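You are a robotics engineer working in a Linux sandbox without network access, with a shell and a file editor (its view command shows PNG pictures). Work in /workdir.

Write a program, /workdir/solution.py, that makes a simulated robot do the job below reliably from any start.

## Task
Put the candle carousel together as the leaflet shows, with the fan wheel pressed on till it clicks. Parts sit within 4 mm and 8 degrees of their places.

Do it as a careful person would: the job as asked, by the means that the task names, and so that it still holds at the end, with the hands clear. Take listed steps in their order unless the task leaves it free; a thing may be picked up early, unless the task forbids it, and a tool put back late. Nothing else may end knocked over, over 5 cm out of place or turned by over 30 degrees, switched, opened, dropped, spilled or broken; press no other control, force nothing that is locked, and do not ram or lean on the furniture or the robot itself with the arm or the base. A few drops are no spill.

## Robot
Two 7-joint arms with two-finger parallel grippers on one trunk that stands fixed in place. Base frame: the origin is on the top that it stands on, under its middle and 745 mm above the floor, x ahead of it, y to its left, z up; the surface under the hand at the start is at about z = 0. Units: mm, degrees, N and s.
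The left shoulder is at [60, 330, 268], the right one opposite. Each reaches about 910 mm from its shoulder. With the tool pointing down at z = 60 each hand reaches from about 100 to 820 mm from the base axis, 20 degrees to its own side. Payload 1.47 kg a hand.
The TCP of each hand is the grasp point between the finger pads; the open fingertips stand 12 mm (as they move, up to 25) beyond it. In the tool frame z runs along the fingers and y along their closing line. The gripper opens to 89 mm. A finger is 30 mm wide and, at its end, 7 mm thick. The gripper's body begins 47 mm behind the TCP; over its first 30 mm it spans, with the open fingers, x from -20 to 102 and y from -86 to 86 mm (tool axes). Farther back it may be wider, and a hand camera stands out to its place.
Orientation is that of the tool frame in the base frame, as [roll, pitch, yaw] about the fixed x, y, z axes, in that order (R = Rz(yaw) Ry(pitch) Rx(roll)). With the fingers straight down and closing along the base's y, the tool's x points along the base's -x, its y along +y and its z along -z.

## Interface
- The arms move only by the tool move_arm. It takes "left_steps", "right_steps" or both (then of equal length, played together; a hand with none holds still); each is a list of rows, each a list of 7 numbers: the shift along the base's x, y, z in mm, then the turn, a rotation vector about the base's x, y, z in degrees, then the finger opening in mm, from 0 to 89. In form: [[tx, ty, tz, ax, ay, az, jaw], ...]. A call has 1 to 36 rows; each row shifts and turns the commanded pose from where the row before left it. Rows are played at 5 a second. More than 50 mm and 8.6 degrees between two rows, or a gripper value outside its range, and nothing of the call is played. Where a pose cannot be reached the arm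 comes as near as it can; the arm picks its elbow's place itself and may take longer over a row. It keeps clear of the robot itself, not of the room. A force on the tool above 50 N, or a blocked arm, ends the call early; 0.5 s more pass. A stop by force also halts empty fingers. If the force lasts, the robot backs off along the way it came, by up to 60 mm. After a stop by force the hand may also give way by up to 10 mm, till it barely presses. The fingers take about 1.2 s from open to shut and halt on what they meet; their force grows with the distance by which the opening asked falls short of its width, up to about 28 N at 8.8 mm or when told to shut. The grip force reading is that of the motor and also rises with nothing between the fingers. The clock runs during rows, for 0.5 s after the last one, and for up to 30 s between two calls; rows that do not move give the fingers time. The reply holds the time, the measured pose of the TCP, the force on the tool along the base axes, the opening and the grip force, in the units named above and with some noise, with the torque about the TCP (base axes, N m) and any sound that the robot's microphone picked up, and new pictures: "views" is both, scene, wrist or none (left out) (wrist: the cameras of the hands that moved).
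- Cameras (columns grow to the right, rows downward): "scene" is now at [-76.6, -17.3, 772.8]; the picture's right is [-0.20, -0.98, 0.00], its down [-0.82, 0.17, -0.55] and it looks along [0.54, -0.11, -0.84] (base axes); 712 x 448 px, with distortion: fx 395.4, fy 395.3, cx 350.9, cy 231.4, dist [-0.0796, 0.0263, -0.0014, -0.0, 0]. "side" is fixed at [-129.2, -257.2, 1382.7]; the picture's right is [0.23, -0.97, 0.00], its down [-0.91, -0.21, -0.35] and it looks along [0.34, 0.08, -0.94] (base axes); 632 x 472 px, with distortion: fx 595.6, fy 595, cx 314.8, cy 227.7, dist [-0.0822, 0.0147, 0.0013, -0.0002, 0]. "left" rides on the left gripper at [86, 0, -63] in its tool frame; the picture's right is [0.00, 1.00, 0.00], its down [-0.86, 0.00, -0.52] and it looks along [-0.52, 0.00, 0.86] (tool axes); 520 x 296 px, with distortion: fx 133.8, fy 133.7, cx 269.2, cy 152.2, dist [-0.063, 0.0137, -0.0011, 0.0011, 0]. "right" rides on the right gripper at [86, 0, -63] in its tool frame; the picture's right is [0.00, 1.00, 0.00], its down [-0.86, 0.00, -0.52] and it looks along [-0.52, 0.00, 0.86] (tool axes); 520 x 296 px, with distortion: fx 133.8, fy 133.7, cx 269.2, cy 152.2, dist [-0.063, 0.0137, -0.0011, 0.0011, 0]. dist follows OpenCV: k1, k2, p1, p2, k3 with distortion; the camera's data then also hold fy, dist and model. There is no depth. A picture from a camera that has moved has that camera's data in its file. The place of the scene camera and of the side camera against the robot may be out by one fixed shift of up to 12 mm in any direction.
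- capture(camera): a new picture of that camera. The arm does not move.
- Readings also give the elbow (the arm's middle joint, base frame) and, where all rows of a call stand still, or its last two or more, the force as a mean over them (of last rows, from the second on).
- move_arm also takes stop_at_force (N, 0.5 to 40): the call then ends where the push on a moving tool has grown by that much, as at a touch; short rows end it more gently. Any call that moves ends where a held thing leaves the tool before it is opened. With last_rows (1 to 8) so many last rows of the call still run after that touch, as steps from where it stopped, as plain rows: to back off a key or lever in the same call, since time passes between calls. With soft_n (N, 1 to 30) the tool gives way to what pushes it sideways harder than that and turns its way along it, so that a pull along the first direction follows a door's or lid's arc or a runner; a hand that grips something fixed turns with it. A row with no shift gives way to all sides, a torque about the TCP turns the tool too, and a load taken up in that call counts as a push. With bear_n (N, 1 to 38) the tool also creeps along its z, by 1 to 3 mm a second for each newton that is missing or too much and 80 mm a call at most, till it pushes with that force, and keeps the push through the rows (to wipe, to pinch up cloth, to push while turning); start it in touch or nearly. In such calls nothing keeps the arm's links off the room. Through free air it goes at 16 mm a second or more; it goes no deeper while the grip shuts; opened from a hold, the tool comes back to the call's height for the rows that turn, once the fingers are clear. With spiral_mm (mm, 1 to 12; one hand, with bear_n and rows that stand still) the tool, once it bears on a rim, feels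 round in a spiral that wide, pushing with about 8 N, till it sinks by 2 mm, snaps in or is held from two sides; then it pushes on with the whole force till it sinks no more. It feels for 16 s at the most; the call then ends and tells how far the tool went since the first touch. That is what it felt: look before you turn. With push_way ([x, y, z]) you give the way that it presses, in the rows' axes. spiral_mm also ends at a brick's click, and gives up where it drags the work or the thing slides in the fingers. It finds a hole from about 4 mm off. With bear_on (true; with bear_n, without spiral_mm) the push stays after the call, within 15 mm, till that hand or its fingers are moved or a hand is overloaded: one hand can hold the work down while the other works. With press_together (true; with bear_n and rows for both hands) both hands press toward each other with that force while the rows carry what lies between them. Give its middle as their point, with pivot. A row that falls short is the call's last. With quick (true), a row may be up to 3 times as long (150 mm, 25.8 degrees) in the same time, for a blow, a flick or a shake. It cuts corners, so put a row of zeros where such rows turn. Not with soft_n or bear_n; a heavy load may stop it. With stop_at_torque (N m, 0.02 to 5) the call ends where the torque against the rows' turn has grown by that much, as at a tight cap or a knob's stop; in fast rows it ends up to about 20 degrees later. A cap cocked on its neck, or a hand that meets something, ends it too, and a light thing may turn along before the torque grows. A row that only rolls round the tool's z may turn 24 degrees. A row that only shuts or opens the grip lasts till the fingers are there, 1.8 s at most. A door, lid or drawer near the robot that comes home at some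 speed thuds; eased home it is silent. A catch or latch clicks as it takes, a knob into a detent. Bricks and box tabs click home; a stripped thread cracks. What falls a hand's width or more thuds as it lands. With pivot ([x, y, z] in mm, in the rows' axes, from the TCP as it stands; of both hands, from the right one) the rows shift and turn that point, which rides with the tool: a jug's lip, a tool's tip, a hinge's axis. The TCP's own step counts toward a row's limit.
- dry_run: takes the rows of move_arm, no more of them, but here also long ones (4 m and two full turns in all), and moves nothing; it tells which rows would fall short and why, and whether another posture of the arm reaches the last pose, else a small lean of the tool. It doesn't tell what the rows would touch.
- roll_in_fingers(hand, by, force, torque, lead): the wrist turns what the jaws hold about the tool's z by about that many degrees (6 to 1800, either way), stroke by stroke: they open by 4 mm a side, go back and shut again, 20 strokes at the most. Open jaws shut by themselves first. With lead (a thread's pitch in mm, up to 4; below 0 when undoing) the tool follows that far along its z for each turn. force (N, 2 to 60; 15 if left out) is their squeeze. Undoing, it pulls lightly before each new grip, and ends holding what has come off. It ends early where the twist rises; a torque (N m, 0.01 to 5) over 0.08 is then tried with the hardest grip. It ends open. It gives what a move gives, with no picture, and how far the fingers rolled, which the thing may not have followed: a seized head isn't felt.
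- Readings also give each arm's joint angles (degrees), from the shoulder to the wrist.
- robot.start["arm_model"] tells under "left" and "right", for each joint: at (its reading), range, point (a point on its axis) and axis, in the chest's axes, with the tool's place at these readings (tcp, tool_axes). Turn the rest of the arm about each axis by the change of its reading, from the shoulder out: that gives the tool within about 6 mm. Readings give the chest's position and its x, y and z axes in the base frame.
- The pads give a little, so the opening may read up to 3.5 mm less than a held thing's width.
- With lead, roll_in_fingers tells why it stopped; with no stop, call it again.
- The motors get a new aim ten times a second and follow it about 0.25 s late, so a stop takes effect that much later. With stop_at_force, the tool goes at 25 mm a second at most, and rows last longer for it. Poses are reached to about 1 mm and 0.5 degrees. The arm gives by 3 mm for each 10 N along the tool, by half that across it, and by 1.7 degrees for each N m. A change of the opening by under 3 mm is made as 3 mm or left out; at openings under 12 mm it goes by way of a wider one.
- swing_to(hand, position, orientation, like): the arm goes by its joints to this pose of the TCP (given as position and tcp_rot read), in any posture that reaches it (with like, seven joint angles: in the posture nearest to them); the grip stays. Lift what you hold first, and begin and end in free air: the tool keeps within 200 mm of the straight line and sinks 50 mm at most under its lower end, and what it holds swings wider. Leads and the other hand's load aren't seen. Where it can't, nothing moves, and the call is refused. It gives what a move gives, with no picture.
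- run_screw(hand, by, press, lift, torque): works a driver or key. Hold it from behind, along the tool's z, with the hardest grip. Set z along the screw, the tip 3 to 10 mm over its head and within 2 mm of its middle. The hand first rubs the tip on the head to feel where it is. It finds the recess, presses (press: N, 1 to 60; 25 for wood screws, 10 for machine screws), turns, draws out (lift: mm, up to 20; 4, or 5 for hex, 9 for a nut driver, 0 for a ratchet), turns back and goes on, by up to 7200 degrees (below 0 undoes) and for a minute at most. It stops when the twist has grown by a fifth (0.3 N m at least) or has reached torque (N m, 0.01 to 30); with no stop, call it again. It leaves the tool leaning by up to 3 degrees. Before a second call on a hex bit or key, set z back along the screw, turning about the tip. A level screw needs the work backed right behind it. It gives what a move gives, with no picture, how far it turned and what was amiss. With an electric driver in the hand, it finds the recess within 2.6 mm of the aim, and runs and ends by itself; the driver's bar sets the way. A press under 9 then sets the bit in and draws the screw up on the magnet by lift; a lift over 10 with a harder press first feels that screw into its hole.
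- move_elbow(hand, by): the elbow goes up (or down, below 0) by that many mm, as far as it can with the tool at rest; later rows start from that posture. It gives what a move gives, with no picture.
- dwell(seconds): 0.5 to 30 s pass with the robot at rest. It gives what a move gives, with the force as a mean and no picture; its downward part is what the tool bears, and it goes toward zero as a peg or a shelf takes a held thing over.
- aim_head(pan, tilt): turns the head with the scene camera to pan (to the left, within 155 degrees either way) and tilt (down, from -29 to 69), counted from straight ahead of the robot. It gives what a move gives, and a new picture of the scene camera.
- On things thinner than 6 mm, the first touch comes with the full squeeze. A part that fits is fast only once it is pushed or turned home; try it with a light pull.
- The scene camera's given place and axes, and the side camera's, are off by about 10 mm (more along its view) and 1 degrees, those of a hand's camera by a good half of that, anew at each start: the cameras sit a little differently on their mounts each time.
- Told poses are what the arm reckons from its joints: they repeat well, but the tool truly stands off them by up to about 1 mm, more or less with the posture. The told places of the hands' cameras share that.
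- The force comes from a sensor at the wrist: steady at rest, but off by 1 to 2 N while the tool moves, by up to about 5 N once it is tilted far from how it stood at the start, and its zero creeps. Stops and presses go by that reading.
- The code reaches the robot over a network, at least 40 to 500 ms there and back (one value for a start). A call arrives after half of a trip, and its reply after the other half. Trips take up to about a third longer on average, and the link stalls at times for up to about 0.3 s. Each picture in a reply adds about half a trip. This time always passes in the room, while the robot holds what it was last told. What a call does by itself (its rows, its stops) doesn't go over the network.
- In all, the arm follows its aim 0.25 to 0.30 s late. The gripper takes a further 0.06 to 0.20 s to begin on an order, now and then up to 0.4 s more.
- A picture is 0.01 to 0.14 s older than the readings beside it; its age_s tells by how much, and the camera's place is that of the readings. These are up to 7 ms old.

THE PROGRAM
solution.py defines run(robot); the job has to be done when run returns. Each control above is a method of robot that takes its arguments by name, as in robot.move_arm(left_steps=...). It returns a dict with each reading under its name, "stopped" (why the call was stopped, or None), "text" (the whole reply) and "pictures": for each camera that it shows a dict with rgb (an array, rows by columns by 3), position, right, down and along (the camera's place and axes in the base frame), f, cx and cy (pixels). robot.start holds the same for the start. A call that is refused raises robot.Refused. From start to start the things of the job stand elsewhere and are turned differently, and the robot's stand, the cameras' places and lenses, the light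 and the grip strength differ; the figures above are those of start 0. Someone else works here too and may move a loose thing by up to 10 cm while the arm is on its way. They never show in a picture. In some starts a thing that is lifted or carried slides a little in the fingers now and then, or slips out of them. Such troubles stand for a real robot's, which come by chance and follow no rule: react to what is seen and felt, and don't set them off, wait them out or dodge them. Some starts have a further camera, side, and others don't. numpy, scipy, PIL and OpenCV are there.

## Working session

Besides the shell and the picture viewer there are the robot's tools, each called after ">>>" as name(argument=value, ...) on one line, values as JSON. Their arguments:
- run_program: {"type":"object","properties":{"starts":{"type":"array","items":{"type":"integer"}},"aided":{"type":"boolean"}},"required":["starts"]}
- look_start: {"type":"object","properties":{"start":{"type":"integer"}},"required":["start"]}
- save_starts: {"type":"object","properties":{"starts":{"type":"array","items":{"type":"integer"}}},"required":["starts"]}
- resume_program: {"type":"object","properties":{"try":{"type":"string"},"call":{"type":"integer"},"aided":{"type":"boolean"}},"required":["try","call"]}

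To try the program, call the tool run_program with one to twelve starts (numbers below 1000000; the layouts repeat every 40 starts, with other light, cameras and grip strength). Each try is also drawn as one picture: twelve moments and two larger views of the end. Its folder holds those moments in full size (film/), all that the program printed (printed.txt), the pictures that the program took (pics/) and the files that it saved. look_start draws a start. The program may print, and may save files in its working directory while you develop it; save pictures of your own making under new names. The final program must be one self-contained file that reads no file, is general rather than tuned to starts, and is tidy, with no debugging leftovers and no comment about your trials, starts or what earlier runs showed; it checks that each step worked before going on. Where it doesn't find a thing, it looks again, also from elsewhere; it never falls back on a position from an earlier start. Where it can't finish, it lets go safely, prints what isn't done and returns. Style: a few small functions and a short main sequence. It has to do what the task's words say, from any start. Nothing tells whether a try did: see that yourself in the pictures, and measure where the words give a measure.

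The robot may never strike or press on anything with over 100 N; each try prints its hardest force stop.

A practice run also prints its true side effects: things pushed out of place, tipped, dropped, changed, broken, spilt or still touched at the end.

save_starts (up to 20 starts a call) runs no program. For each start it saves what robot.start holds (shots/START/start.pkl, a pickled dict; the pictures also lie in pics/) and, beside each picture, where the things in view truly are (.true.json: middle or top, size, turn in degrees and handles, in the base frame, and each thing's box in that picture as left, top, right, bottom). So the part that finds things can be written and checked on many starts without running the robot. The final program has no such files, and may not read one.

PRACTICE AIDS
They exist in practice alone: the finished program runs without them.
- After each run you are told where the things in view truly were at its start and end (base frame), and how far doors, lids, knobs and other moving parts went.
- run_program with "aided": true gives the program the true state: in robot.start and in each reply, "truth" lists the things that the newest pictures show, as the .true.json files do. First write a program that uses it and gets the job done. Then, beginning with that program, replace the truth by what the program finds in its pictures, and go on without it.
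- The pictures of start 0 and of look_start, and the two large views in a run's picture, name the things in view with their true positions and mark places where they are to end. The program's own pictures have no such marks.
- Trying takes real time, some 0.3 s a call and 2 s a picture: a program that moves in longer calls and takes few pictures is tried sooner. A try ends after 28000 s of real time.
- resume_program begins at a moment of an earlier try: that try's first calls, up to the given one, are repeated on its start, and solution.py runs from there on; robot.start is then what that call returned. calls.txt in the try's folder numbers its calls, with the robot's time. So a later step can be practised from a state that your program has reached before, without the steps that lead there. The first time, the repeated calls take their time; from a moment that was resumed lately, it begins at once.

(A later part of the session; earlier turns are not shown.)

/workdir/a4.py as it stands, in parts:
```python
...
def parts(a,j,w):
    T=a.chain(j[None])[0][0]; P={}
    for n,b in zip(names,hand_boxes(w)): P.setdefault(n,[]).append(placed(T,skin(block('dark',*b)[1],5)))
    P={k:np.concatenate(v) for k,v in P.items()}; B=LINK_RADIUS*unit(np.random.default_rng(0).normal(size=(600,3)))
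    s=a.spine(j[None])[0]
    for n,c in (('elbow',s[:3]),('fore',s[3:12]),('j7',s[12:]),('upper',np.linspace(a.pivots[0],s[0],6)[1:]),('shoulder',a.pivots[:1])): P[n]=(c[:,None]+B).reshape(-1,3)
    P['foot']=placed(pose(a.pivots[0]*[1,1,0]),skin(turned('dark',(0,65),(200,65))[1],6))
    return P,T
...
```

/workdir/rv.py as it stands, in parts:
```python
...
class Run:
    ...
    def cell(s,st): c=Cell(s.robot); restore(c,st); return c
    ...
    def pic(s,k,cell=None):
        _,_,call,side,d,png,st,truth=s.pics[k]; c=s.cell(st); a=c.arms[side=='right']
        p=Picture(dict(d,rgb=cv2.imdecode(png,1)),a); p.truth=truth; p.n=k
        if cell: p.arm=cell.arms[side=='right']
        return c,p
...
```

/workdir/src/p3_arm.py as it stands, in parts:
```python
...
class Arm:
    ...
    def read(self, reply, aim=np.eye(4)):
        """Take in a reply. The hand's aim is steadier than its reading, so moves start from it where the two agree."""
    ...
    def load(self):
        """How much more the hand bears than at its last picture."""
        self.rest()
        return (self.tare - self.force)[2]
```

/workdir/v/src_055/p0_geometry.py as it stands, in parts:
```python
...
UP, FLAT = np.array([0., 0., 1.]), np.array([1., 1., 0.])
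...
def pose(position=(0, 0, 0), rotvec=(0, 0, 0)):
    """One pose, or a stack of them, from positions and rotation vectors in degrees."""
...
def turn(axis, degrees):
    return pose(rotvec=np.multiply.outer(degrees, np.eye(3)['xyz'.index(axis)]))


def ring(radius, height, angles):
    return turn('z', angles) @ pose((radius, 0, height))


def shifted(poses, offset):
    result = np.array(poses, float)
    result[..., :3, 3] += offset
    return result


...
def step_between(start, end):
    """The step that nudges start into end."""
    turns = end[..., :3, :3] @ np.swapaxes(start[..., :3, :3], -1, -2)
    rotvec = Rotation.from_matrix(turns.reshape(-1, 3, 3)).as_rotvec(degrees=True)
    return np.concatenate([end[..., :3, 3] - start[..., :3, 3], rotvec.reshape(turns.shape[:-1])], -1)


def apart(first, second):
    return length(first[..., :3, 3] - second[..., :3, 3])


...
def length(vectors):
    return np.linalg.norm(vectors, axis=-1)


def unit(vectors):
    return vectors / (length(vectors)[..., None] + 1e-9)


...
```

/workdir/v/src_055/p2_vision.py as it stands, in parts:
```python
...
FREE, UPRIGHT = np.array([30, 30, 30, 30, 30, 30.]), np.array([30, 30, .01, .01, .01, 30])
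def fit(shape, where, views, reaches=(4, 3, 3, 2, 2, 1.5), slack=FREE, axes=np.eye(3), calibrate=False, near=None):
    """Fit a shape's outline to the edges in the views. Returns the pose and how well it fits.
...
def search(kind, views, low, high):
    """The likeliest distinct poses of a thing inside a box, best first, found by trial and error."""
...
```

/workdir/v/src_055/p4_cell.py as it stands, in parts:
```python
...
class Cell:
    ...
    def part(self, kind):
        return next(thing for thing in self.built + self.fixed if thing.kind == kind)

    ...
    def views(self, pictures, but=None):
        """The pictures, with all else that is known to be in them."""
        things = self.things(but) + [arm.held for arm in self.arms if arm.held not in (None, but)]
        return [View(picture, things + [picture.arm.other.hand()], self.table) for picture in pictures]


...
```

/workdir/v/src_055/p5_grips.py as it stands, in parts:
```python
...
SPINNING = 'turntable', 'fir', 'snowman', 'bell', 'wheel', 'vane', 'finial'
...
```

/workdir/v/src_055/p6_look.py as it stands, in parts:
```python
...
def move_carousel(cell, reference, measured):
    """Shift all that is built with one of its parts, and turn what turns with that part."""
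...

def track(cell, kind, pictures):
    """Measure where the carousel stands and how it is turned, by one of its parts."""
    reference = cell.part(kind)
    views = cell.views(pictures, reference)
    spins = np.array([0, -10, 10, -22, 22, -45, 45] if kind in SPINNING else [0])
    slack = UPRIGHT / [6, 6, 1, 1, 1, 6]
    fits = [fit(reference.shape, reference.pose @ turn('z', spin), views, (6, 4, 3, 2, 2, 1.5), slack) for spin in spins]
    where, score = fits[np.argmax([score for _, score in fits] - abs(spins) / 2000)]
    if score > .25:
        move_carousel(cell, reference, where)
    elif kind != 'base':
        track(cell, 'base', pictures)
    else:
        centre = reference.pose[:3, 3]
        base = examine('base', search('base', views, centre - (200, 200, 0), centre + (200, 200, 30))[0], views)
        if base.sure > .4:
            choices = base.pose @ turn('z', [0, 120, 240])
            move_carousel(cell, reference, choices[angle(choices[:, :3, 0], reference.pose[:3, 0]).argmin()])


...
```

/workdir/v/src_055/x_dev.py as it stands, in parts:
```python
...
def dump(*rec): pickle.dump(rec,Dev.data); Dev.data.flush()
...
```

```bash
cd /workdir && export OMP_NUM_THREADS=1 && cat > a75.py <<'E'
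from rv import *
import glob,re
slack=UPRIGHT/[6,6,1,1,1,6]; WIDE=(6,4,3,2,2,1.5); NARROW=(3,2,1.5,1.5)
rows=[]
rng=np.random.default_rng(1)
for name in ['056_start281','045_start250','053_start259','036_start202','056_start275','056_start283','056_start288','055_start270']:
    r=Run(name); L=open(f'runs/{name}/trace.txt').read().split('\n')
    ref=None
    for i,l in enumerate(L):
        if 'carousel by base' in l:
            ks=[int(re.search(r'picture (\d+)',x)[1]) for x in L[i-2:i] if ' picture ' in x]
            if ' picture ' not in L[i-1]: continue
            c,_=r.pic(ks[-1]); b=c.part('base')
            if ref is None: ref=b.pose.copy()
            move_carousel(c,b,ref)
            ps=[r.pic(k,c)[1] for k in ks]
            for sub in ([ps] if len(ps)==1 else [ps,ps[:1]]):
                v=c.views(sub,b); res=[]
                for start in (ref,shifted(ref,7*unit(rng.normal(size=3)*FLAT))):
                    fits=[fit(b.shape,start,v,WIDE,slack),fit(b.shape,start,v,NARROW,slack)]+[fit(b.shape,shifted(start,o),v,NARROW,slack) for o in ring(7,0,range(0,360,60))[:,:3,3]]
                    res.append([(apart(w,start),apart(w,ref),s) for w,s in fits])
                rows.append((name,ks[-1],len(sub),np.array(res)))
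pickle.dump(rows,open('v/track.pkl','wb')); print(len(rows))
E
time python a75.py; cat > a76.py <<'E'
import pickle,numpy as np
np.set_printoptions(suppress=True,precision=2,linewidth=170)
rows=pickle.load(open('v/track.pkl','rb')); R=np.array([r[3] for r in rows]); n=np.array([r[2] for r in rows])
for nv in (1,2):
  for st in (0,1):
    X=R[n==nv,st]; print('views',nv,'start',('good','off')[st],len(X),'old bad',(X[:,0,1]>3).sum(),end=' | ')
    for sel,nm in ((range(8),'all'),(range(1,8),'narrow')):
      for k in (0,.003,.005,.01):
        Y=X[:,list(sel)]; b=(Y[...,2]-k*Y[...,0]).argmax(1); e=Y[np.arange(len(Y)),b,1]; print(nm,k,(e>3).sum(),end='  ')
    print()
E
python a76.py
```

```text
287
views 1 start good 151 old bad 5 | all 0 2  all 0.003 2  all 0.005 2  all 0.01 0  narrow 0 2  narrow 0.003 2  narrow 0.005 2  narrow 0.01 0  
views 1 start off 151 old bad 21 | all 0 0  all 0.003 0  all 0.005 0  all 0.01 1  narrow 0 0  narrow 0.003 0  narrow 0.005 0  narrow 0.01 0  
views 2 start good 136 old bad 1 | all 0 0  all 0.003 0  all 0.005 0  all 0.01 0  narrow 0 0  narrow 0.003 0  narrow 0.005 0  narrow 0.01 0  
views 2 start off 136 old bad 9 | all 0 0  all 0.003 0  all 0.005 0  all 0.01 0  narrow 0 0  narrow 0.003 0  narrow 0.005 0  narrow 0.01 0  
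real	1m8.676s
user	1m8.942s
sys	0m0.448s
```

```bash
cd /workdir && export OMP_NUM_THREADS=1 && cp -r src v/src_056 && python - <<'E'
p='src/p6_look.py'; s=open(p).read()
old=s[s.index('def track('):s.index('    if score > .25:\n        move_carousel')]
new='''def refit(thing, views):
    """Fit an upright thing from several starts round its last pose, as a shadow may pass for its edge. Small moves are preferred."""
    if thing.kind in SPINNING:
        moves, reaches = turn('z', [0, -10, 10, -22, 22, -45, 45]), (6, 4, 3, 2, 2, 1.5)
    else:
        moves, reaches = pose([0 * UP, *ring(7, 0, range(0, 360, 60))[:, :3, 3]]), (3, 2, 1.5, 1.5)
    fits = [fit(thing.shape, thing.pose @ move, views, reaches, UPRIGHT / [6, 6, 1, 1, 1, 6]) for move in moves]
    return max(fits, key=lambda each: each[1] - apart(each[0], thing.pose) / 100 - abs(step_between(each[0], thing.pose)[5]) / 2000)


def track(cell, kind, pictures):
    """Measure where the carousel stands and how it is turned, by one of its parts."""
    reference = cell.part(kind)
    views = cell.views(pictures, reference)
    where, score = refit(reference, views)
'''
new=new.replace('''    """Fit an upright thing from several starts round its last pose, as a shadow may pass for its edge. Small moves are preferred."""''','''    """Fit an upright thing from several starts, since a shadow may pass for its edge. Small moves are preferred."""''')
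new=new.replace('''    fits = [fit(thing.shape, thing.pose @ move, views, reaches, UPRIGHT / [6, 6, 1, 1, 1, 6]) for move in moves]
    return max(fits, key=lambda each: each[1] - apart(each[0], thing.pose) / 100 - abs(step_between(each[0], thing.pose)[5]) / 2000)
''','''    fits = [fit(thing.shape, thing.pose @ move, views, reaches, UPRIGHT / [6, 6, 1, 1, 1, 6]) for move in moves]
    steps = step_between(thing.pose, np.array([where for where, _ in fits]))
    return fits[np.argmax([score for _, score in fits] - length(steps[:, :2]) / 100 - abs(steps[:, 5]) / 2000)]
''')
open(p,'w').write(s.replace(old,new))
E
cat > a77.py <<'E'
from rv import *
import re
def old(reference,views):
    spins = np.array([0, -10, 10, -22, 22, -45, 45] if reference.kind in SPINNING else [0])
    fits = [fit(reference.shape, reference.pose @ turn('z', spin), views, (6, 4, 3, 2, 2, 1.5), UPRIGHT / [6, 6, 1, 1, 1, 6]) for spin in spins]
    return fits[np.argmax([score for _, score in fits] - abs(spins) / 2000)]
D=collections.defaultdict(list)
for name in ['056_start281','056_start284','056_start286','056_start289','055_start264','055_start272']:
    r=Run(name); L=open(f'runs/{name}/trace.txt').read().split('\n')
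    for i,l in enumerate(L):
        m=re.search(r'carousel by (\w+)',l)
        if m and ' picture ' in L[i-1]:
            ks=[int(re.search(r'picture (\d+)',x)[1]) for x in L[i-2:i] if ' picture ' in x]
            c,_=r.pic(ks[-1]); b=c.part(m[1]); v=c.views([r.pic(k,c)[1] for k in ks],b)
            (w0,s0),(w1,s1)=old(b,v),refit(b,v); d=step_between(w0,w1)
            D[m[1]].append((length(d[:2]),abs(d[5]),s1-s0))
            if length(d[:2])>1 or abs(d[5])>1.5: print(name,ks,m[1],'old',step_between(b.pose,w0)[[0,1,5]],'%.2f'%s0,'new',step_between(b.pose,w1)[[0,1,5]],'%.2f'%s1)
np.set_printoptions(precision=3)
for k,v in D.items(): print(k,len(v),np.mean(v,0),np.percentile(v,95,axis=0))
E
time python a77.py
```

```text
056_start281 [84] base old [-2.6 -5.7  0.3] 0.36 new [ 0.2  0.9 -0. ] 0.34
056_start281 [88] base old [-1.6 -2.1 -0.5] 0.29 new [ 2.6  6.1 -0.6] 0.41
056_start281 [89] base old [-0.3  0.3 -0.6] 0.28 new [4.1 7.7 0.1] 0.42
056_start281 [90] base old [-0.   0.4 -1. ] 0.27 new [4.6 7.7 0.6] 0.42
056_start281 [91] base old [ 0.3  0.3 -0.6] 0.28 new [5.1 7.5 1.5] 0.42
056_start281 [102] base old [-2.  -5.8  1.2] 0.36 new [ 0.2 -0.1 -0.5] 0.33
056_start281 [106] base old [-1.7 -2.3 -1.1] 0.29 new [ 2.3  6.  -1.4] 0.41
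056_start281 [107] base old [-0.5  0.4 -0.7] 0.28 new [ 3.8  7.9 -0.2] 0.43
056_start281 [108] base old [-0.2  0.1 -0.2] 0.27 new [4.5 7.7 0.3] 0.42
056_start281 [109] base old [ 0.3  0.5 -0.5] 0.28 new [4.9 7.7 0.6] 0.42
056_start281 [112, 113] base old [-0.3  0.8 -1.5] 0.24 new [4.6 7.3 1. ] 0.47
056_start289 [82, 83] base old [-0.6 -1.4 -0.2] 0.39 new [-0.3 -0.4 -0.3] 0.41
base 111 [0.902 0.129 0.012] [8.655 0.642 0.139]
turntable 36 [0. 0. 0.] [0. 0. 0.]
crown 12 [0.069 0.043 0.001] [0.158 0.167 0.004]
wheel 98 [0.    0.005 0.   ] [0. 0. 0.]
real	1m44.635s
user	1m45.347s
sys	0m0.544s
```

```bash
cd /workdir && grep -n -B22 -A25 "take the fingers missed" runs/056_start275/trace.txt | grep -v "fit register" | cut -c1-200; grep -h "the fingers missed" runs/0{36,37,41,43,45,46,53,55,56}_*/printed.txt | sort | uniq -c
```

```text
513- 489  659     is_seated wheel[388.6 -69.7 178.4   0.4  -0.1  29.7] s0.73 -> True
514- 489  659 press_wheel 
515- 494  663   picture 109 R [ 388.9  -71.4  242.6 -179.9   -0.1   90. ] 
516- 494  663   carousel by wheel [-1.  -0.4  0.3]
517- 505  676   heard: snap
518- 506  678   SHORT R [ -2.8  -1.8 -10.7  -0.3   0.4  -0. ] [ 36.6  -8.7   1.6 130.    0.3  59.2 -51.9]
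519- 507  678 clear_ground 
520- 507  678   locate finial
521- 507  678     look_closer finial[372.   73.3   6.7  88.4  39.1  -7.5] s0.57
522- 512  683       picture 110 L [386.6  68.9 123.  179.9  29.8  41.6] 
523- 517  687       picture 111 L [ 290.6   49.3  173.5  179.9   29.9 -178.4] 
524- 517  687       levelled finial[371.7  73.3   8.   88.3  37.5 -10.2] s0.67 -> finial[371.7  73.3   8.   88.3  37.5 -10.2] s0.67
525- 517  687       recognise finial [372.   73.3   6.7  88.4  39.1  -7.5] -> finial[371.7  73.3   8.   88.3  37.5 -10.2] s0.67
526- 517  688       find finial vane[ 467.4 -523.4   30.4  151.3   -9.8   67.3] s0.72 vane[ 430.1 -486.3    5.7  -79.1   -4.5 -179.2] s0.57 vane[ 547.8 -471.5    5.9  -77.5   -2.8  -26.1] s0.70 -> fin
527- 517  688       levelled finial[371.8  73.3   7.9 -87.2  53.2 172.9] s0.66 -> finial[371.8  73.3   7.9 -87.2  53.2 172.9] s0.66
528- 517  688      -> finial[371.7  73.3   8.   88.3  37.5 -10.2] s0.67
529- 517  688    -> finial[371.7  73.3   8.   88.3  37.5 -10.2] s0.67
530- 517  688   pick_up finial[371.7  73.3   8.   88.3  37.5 -10.2] s0.67 finial
531- 517  697     plan_pick finial[371.7  73.3   8.   88.3  37.5 -10.2] s0.67 finial -> cost 4.9 w16 tip[-6.7 -0.  11. ] z[-1. -0. -0.] lean 1 R
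532- 519  700     take R finial[371.7  73.3   8.   88.3  37.5 -10.2] s0.67 cost 4.9 w16 tip[-6.7 -0.  11. ] z[-1. -0. -0.] lean 1
533- 524  705       picture 112 R [370.5  63.6  71.8 179.9   1.4  80.9] 
534- 524  705       fit take [-0.7 -0.6  0.  -0.   0.   0.2] 0.42
535: 527  706       !! take the fingers missed the finial: they stood at 30 mm
536- 527  706     shove finial[371.7  73.3   8.   88.3  37.5 -10.2] s0.67
537- 534  712       push L finial[371.7  73.3   8.   88.3  37.5 -10.2] s0.67 [ 361.4   49.5   36.  -177.    13.3  105.4]
538- 537  716     !! pick_up the fingers missed the finial: they stood at 30 mm
539- 537  716   !! clear_ground the fingers missed the finial: they stood at 30 mm
540- 537  716 clear_ground 
541- 537  716   locate finial
542- 537  716     look_closer finial[256.   42.4   8.   88.3  37.5 -10.2] s0.67
543- 542  720       picture 113 L [ 261.1   22.1   90.3 -179.9   29.8 -175.4] 
544- 546  722       picture 114 L [ 215.9   18.2   82.5 -179.9   10.1    4.7] 
545- 546  722       levelled finial[256.6  45.    7.6  89.7  38.   -8.3] s-0.80 -> finial[256.6  45.    7.6  89.7  38.   -8.3] s-0.80
546- 546  722       recognise finial [256.   42.4   8.   88.3  37.5 -10.2] -> finial[256.6  45.    7.6  89.7  38.   -8.3] s-0.80
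547- 546  723       find finial vane[ 467.4 -523.4   30.4  151.3   -9.8   67.3] s0.72 vane[ 430.1 -486.3    5.7  -79.1   -4.5 -179.2] s0.57 vane[ 547.8 -471.5    5.9  -77.5   -2.8  -26.1] s0.70 -> fin
548- 546  723       levelled finial[293.4  47.7   8.1 -88.6  -1.3 101.5] s0.76 -> finial[293.4  47.7   8.1 -88.6  -1.3 101.5] s0.76
549- 550  726       picture 115 L [ 290.4   74.5   83.  -180.     9.9 -116.4] 
550- 554  729       picture 116 L [284.9  64.6 123.2 179.9  30.   63.4] 
551- 554  729       levelled finial[293.5  47.8   6.8 -87.   -0.4 102. ] s0.79 -> finial[293.5  47.8   6.8 -87.   -0.4 102. ] s0.79
552- 554  729       recognise finial [293.4  47.7   8.1 -88.6  -1.3 101.5] -> finial[293.5  47.8   6.8 -87.   -0.4 102. ] s0.79
553- 554  729      -> finial[293.5  47.8   6.8 -87.   -0.4 102. ] s0.79
554- 554  729    -> finial[293.5  47.8   6.8 -87.   -0.4 102. ] s0.79
555- 554  729 mount vane
556- 554  729   locate vane
557- 554  729     look_closer vane[ 344.3 -449.6   18.    -2.4    0.2   90.2] s0.88
558- 559  732       picture 117 R [ 361.9 -405.8  142.5 -179.9   30.   -15.3] 
559- 561  734       picture 118 R [ 346.1 -382.7  142.5  179.9   30.    84.4] 
560- 561  734       levelled vane[ 344.4 -449.9   16.6   -3.    -0.6   89.9] s0.87 -> vane[ 344.  -450.1   17.4   -0.    -0.    90.1] s0.86
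      1 Trouble: the fingers missed the crown: they stood at 38 mm
      2 Trouble: the fingers missed the finial: they stood at 30 mm
      1 Trouble: the fingers missed the vane: they stood at 0 mm
      1 Trouble: the fingers missed the vane: they stood at 16 mm
      1 Trouble: the fingers missed the vane: they stood at 24 mm
```

```bash
cd /workdir; cp -r src v/src_057; ./build.sh final; awk 'length>130{print FILENAME": "FNR}' solution.py; grep -n "open(\|pickle\|import os\|truth\|aided\|start [0-9]\|trial\|TODO\|debug" solution.py; grep -c "print(" solution.py; cat src/p1_shapes.py
```

```text
1877 solution.py
565:    """The likeliest distinct poses of a thing inside a box, best first, found by trial and error."""
1554:def ways_into_the_open(cell, part):
1601:    for shift in ways_into_the_open(cell, part):
3


# ---------------------------------------------------------------- shapes
# A shape is a list of convex pieces; a piece is a colour and a stack of rings of points.

def turned(colour, *profile, at=(0, 0, 0)):
    """A round piece from (height, radius) pairs."""
    angles = np.linspace(0, 2 * np.pi, 20 if max(r for _, r in profile) < 24 else 72, endpoint=False)
    return colour, np.array([np.c_[r * np.cos(angles), r * np.sin(angles), h + 0 * angles] for h, r in profile]) + at


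def slab(colour, outline, low, high):
    return colour, np.array([np.c_[outline, np.full(len(outline), z)] for z in (low, high)], float)


def block(colour, x, y, z):
    return slab(colour, [(x[0], y[0]), (x[1], y[0]), (x[1], y[1]), (x[0], y[1])], *z)


def hole(radius, x, y, z):
    return turned('dark', (0, radius), at=(x, y, z))


def posed(where, *pieces):
    return [(colour, placed(where, rings)) for colour, rings in pieces]


def round_about(count, *pieces):
    return [piece for k in range(count) for piece in posed(turn('z', 360 * k / count), *pieces)]


def skin(rings, spacing):
    """Points all over the surface of a piece."""
    ends = rings[[0, -1]].mean(1, keepdims=True) + 0 * rings[:1]
    grid = np.concatenate([ends[:1], rings, ends[1:]])
    grid = np.concatenate([grid, grid[:, :1]], 1)
    for _ in range(2):
        counts = (length(np.diff(grid, axis=0)).max(1) / spacing).astype(int) + 1
        grid = np.concatenate([np.linspace(a, b, n + 1) for a, b, n in zip(grid, grid[1:], counts)]).swapaxes(0, 1)
    points = grid.reshape(-1, 3)
    return points[np.unique(np.round(points / spacing), axis=0, return_index=True)[1]]


class Shape:
    def __init__(self, pieces, spacing=3.):
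        self.spacing = spacing
        self.corners = np.concatenate([rings.reshape(-1, 3) for _, rings in pieces])
        self.ends = np.cumsum([0] + [rings.size // 3 for _, rings in pieces])
        self.heights = np.array([rings[..., 2].mean() for _, rings in pieces])
        self.colours = np.array([list(COLOURS).index(colour) for colour, _ in pieces])
        skins = [skin(rings, spacing) for _, rings in pieces]
        self.skin = np.concatenate(skins)
        self.skin_colours = np.repeat(self.colours, [len(points) for points in skins])
        self.middle = (self.corners.min(0) + self.corners.max(0)) / 2
        self.radius = length(self.corners - self.middle).max()

    def probes(self, count, spread):
        """Points on the shape and points just off it, and the colour that each of them has or lacks."""
        on = CHANCE.choice(len(self.skin), count)
        around = self.skin[CHANCE.choice(len(self.skin), 99 * count)] + CHANCE.normal(0, spread, (99 * count, 3))
        gap, nearest = cKDTree(self.skin).query(around)
        off = np.flatnonzero((gap > 4) & (gap < 11))[:count]
        return np.array([self.skin[on], around[off]]), self.skin_colours[np.array([on, nearest[off]])]


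# Middle and spread of each colour: greenness, blueness and brightness against the table's.
COLOURS = {
    'dark': ((-.05, -.2, -1.7), (.15, .5, .4)),
    'table': ((0, -.1, -.1), (.02, .15, .35)),
    'white': ((-.09, -.1, .1), (.025, .14, .4)),
    'wood': ((-.085, -.6, .1), (.025, .2, .4)),
    'tray': ((-.22, -.72, -.3), (.035, .22, .4)),
    'red': ((-.72, -1.35, -.1), (.2, .45, .4)),
    'green': ((.38, -.15, -.9), (.13, .22, .4)),
    'gold': ((.12, -1.45, -.1), (.1, .4, .45)),
}
TABLE, WHITE, WOOD, GOLD = 1, 2, 3, 7
NEARBY = len(COLOURS)  # Added to a colour's number: that colour within a pixel.
FURNITURE = 'base', 'rack', 'tray', 'leaflet'

BASE_TOP, DISC_TOP = 18., 28.5
POST_RING, CANDLE_RING, FIGURE_RING, VANE_RING = 64., 83., 30.5, 20.


def leaflet_pieces():
    tiles = [block('white', (0, 1), (y, y + 70), (z, z + 78)) for y in range(-210, 210, 70) for z in range(0, 312, 78)]
    return posed(pose((0, 0, 5.6), (0, 30.4, 0)), *tiles)


def vane_pieces():
    blade = slab('wood', [(48, -8), (95.5, -18.5), (102, -13.5), (102, 13.5), (95.5, 18.5), (48, 8)], -1, 1)
    return [block('wood', (-3.6, 3.6), (-2.3, 2.3), (0, 10)), block('wood', (-6, 50), (-5, 5), (10, 22)),
            *posed(pose((0, 0, 16), (30, 0, 0)), blade)]


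def wheel_pieces():
    rim = slab('red', [(56, -4.9), (56, 4.9), (63.8, 5.6), (63.8, -5.6)], -4.6, 0)
    socket = block('dark', (VANE_RING - 4.15, VANE_RING + 4.15), (-3.15, 3.15), (0, 0))
    spoke = posed(turn('z', 30), block('red', (29, 57), (-2, 2), (-4.7, -.9)))
    return [turned('red', (-25, 12), (-14.5, 12)), turned('red', (-14.5, 30), (0, 30)), hole(4, 0, 0, 0),
            *round_about(36, rim), *round_about(6, socket, *spoke)]


SHAPES = {
    'leaflet': Shape(leaflet_pieces(), 8.),
    'stand': Shape([block('white', (5, 200), (-212, 212), (0, 6))], 8.),
    'rack': Shape([block('tray', (-144, 125), (-14, 257), (0, 8.5)), block('tray', (-144, 125), (-14, 12), (8.5, 26.5)),
                   block('tray', (-144, 125), (37.5, 45), (8.5, 26.5)),
                   turned('tray', (8.5, 22), (26, 22), at=(-70, 184, 0))], 5.),
    'tray': Shape([block('tray', (-124.5, 124.5), (-110.5, 110.5), (0, 20.5))], 5.),
    'robot': Shape([turned('dark', (0, 70), (130, 70)), turned('dark', (130, 35), (700, 35)),
                    *(turned('white', (0, 65), (200, 65), at=(60, y, 0)) for y in (-330, 330))], 8.),
    'base': Shape([turned('wood', (3, 100), (BASE_TOP, 100)), hole(5, 0, 0, BASE_TOP),
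                   *round_about(3, hole(5, POST_RING, 0, BASE_TOP), turned('gold', (.9, 13.3), at=(-CANDLE_RING, 0, BASE_TOP)),
                                hole(7.2, -CANDLE_RING, 0, BASE_TOP + 1))], 5.),
    'turntable': Shape([turned('wood', (0, 3), (1.5, 4.5), (15.5, 4.5)), turned('red', (15.5, 48), (DISC_TOP, 48)),
                        turned('wood', (DISC_TOP, 7), (82, 7), (85, 4)), turned('wood', (85, 4), (159, 4)),
                        *round_about(3, hole(4.1, FIGURE_RING, 0, DISC_TOP))]),
    'fir': Shape([turned('wood', (0, 2.5), (1.5, 4), (8, 4)), turned('tray', (8, 6.5), (14.5, 6.5)),
                  turned('green', (14.5, 13), (31, 8)), turned('green', (31, 10.8), (44, 6)),
                  turned('green', (44, 8), (62, .8))], 2.),
    'snowman': Shape([turned('wood', (0, 2.5), (1.5, 4), (8, 4)),
                      turned('white', (8, 8.5), (12, 11), (19, 12.5), (25, 11), (30, 7)), turned('red', (30, 7.7), (33, 7.7)),
                      turned('white', (33, 7), (38, 9), (43, 7.5), (46, 4)), turned('dark', (46, 8.8), (47.5, 8.8)),
                      turned('dark', (47.5, 5.8), (56, 5.8))], 2.),
    'bell': Shape([turned('wood', (0, 2.5), (1.5, 4), (8, 4)), turned('gold', (8, 13), (11, 13), (16, 10)),
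                   turned('gold', (16, 10), (26, 9), (34, 7.8), (38, 6), (41, 3.3)), turned('wood', (41, 3.3), (49, 3.3))], 2.),
    'post': Shape([turned('wood', (0, 3), (1.5, 4.5), (13.5, 4.5)), turned('wood', (13.5, 9), (25, 9), (28, 6.5)),
                   turned('wood', (28, 6.5), (37, 8.2), (88, 8.2), (96, 6.5)), turned('wood', (96, 6.5), (99, 9), (113.5, 9)),
                   turned('wood', (113.5, 4.5), (125.5, 4.5), (127, 3))]),
    'crown': Shape([turned('green', (-10, 17.5), (0, 17.5)), hole(5.1, 0, 0, 0),
                    *round_about(3, block('green', (0, 76), (-12, 12), (-10, 0)), hole(5.6, POST_RING, 0, 0))]),
    'candle': Shape([turned('red', (0, 5.5), (1.5, 7), (68, 7), (74, 2))]),
    'wheel': Shape(wheel_pieces()),
    'vane': Shape(vane_pieces(), 2.),
    'finial': Shape([turned('gold', (0, 2.3), (1.5, 3.7), (9, 3.7)), turned('gold', (9, 7.8), (13, 7.8), (15, 4.7)),
                     turned('gold', (15, 4.7), (24, 4.7)),
                     turned('gold', (24, 4), (27, 7), (32, 8.5), (37, 7), (40, 3)), turned('gold', (40, 1.8), (49, 1.8))], 2.),
}

KIT = {'turntable': 1, 'wheel': 1, 'crown': 1, 'candle': 3, 'post': 3, 'vane': 6, 'fir': 1, 'snowman': 1, 'bell': 1, 'finial': 1}

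TWINS = 'bell', 'finial'  # These look alike from afar.

# Turns and shifts about a shape's middle that a search may take for the right pose.
LOOKALIKES = {
    'base': turn('z', [0, 30, 60, 90]), 'turntable': turn('z', [0, 30, 60, 90]),
    'crown': turn('x', [0]), 'tray': turn('x', [0]), 'rack': turn('x', [0]),
    'leaflet': pose([(x, y, 0) for x in (-30, 0, 30) for y in (-30, 0, 30)]),
    'wheel': np.concatenate([turn('z', [0, 20, 40]), turn('z', [0, 20, 40]) @ turn('x', 180)]),
    'vane': (pose((0, 0, 3)) @ np.r_[turn('x', range(0, 360, 45)), turn('x', range(0, 360, 90)) @ turn('z', 180)]
             @ pose((0, 0, -3))),
}

EYE = np.array([86., 0, -63])  # The hand camera's place in the tool frame.


def tip_reach(jaw):
    """How far the fingertips stand beyond the TCP at this opening."""
    return np.sqrt(61.7 ** 2 - ((jaw - 14) / 2) ** 2) - 37


def hand_boxes(jaw):
    """The gripper as boxes in the tool frame: the spans along x, y and z of each."""
    tip, gap = tip_reach(jaw), jaw / 2
    finger = [((-15.5, 15.5), (gap, gap + 6.5), (tip - 9, tip)), ((-15.5, 15.5), (gap, gap + 12), (tip - 39, tip - 9)),
              ((-14, 14), (gap, gap + 30), (tip - 50, tip - 39)), ((-14, 14), (0, gap + 48), (tip - 85, tip - 50))]
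    body = [((-30, 30), (-55, 55), (-80, -47)), ((-38, 38), (-55, 55), (-150, -80)), ((-58, -30), (-25, 25), (-117, -70)),
            ((30, 110), (-18, 18), (-110, -58)), ((-45, 45), (-45, 45), (-290, -150))]
    return np.array(finger + [(x, (-y[1], -y[0]), z) for x, y, z in finger] + body)


def hand_corners(jaw):
    """The corners of those boxes, eight by eight."""
    return hand_boxes(jaw)[:, [0, 1, 2], np.array(list(itertools.product((0, 1), repeat=3)))].reshape(-1, 3)


@functools.lru_cache(8)
def hand_shape(jaw):
    return Shape([block('dark', *box) for box in hand_boxes(jaw)], 5.)


class Thing:
    def __init__(self, kind, where, sure=1., shape=None):
        self.kind, self.pose, self.sure, self.shape = kind, where, sure, shape or SHAPES[kind]

    def middle(self):
        return placed(self.pose, self.shape.middle[None])[0]

    def points(self):
        return placed(self.pose, self.shape.skin)
```

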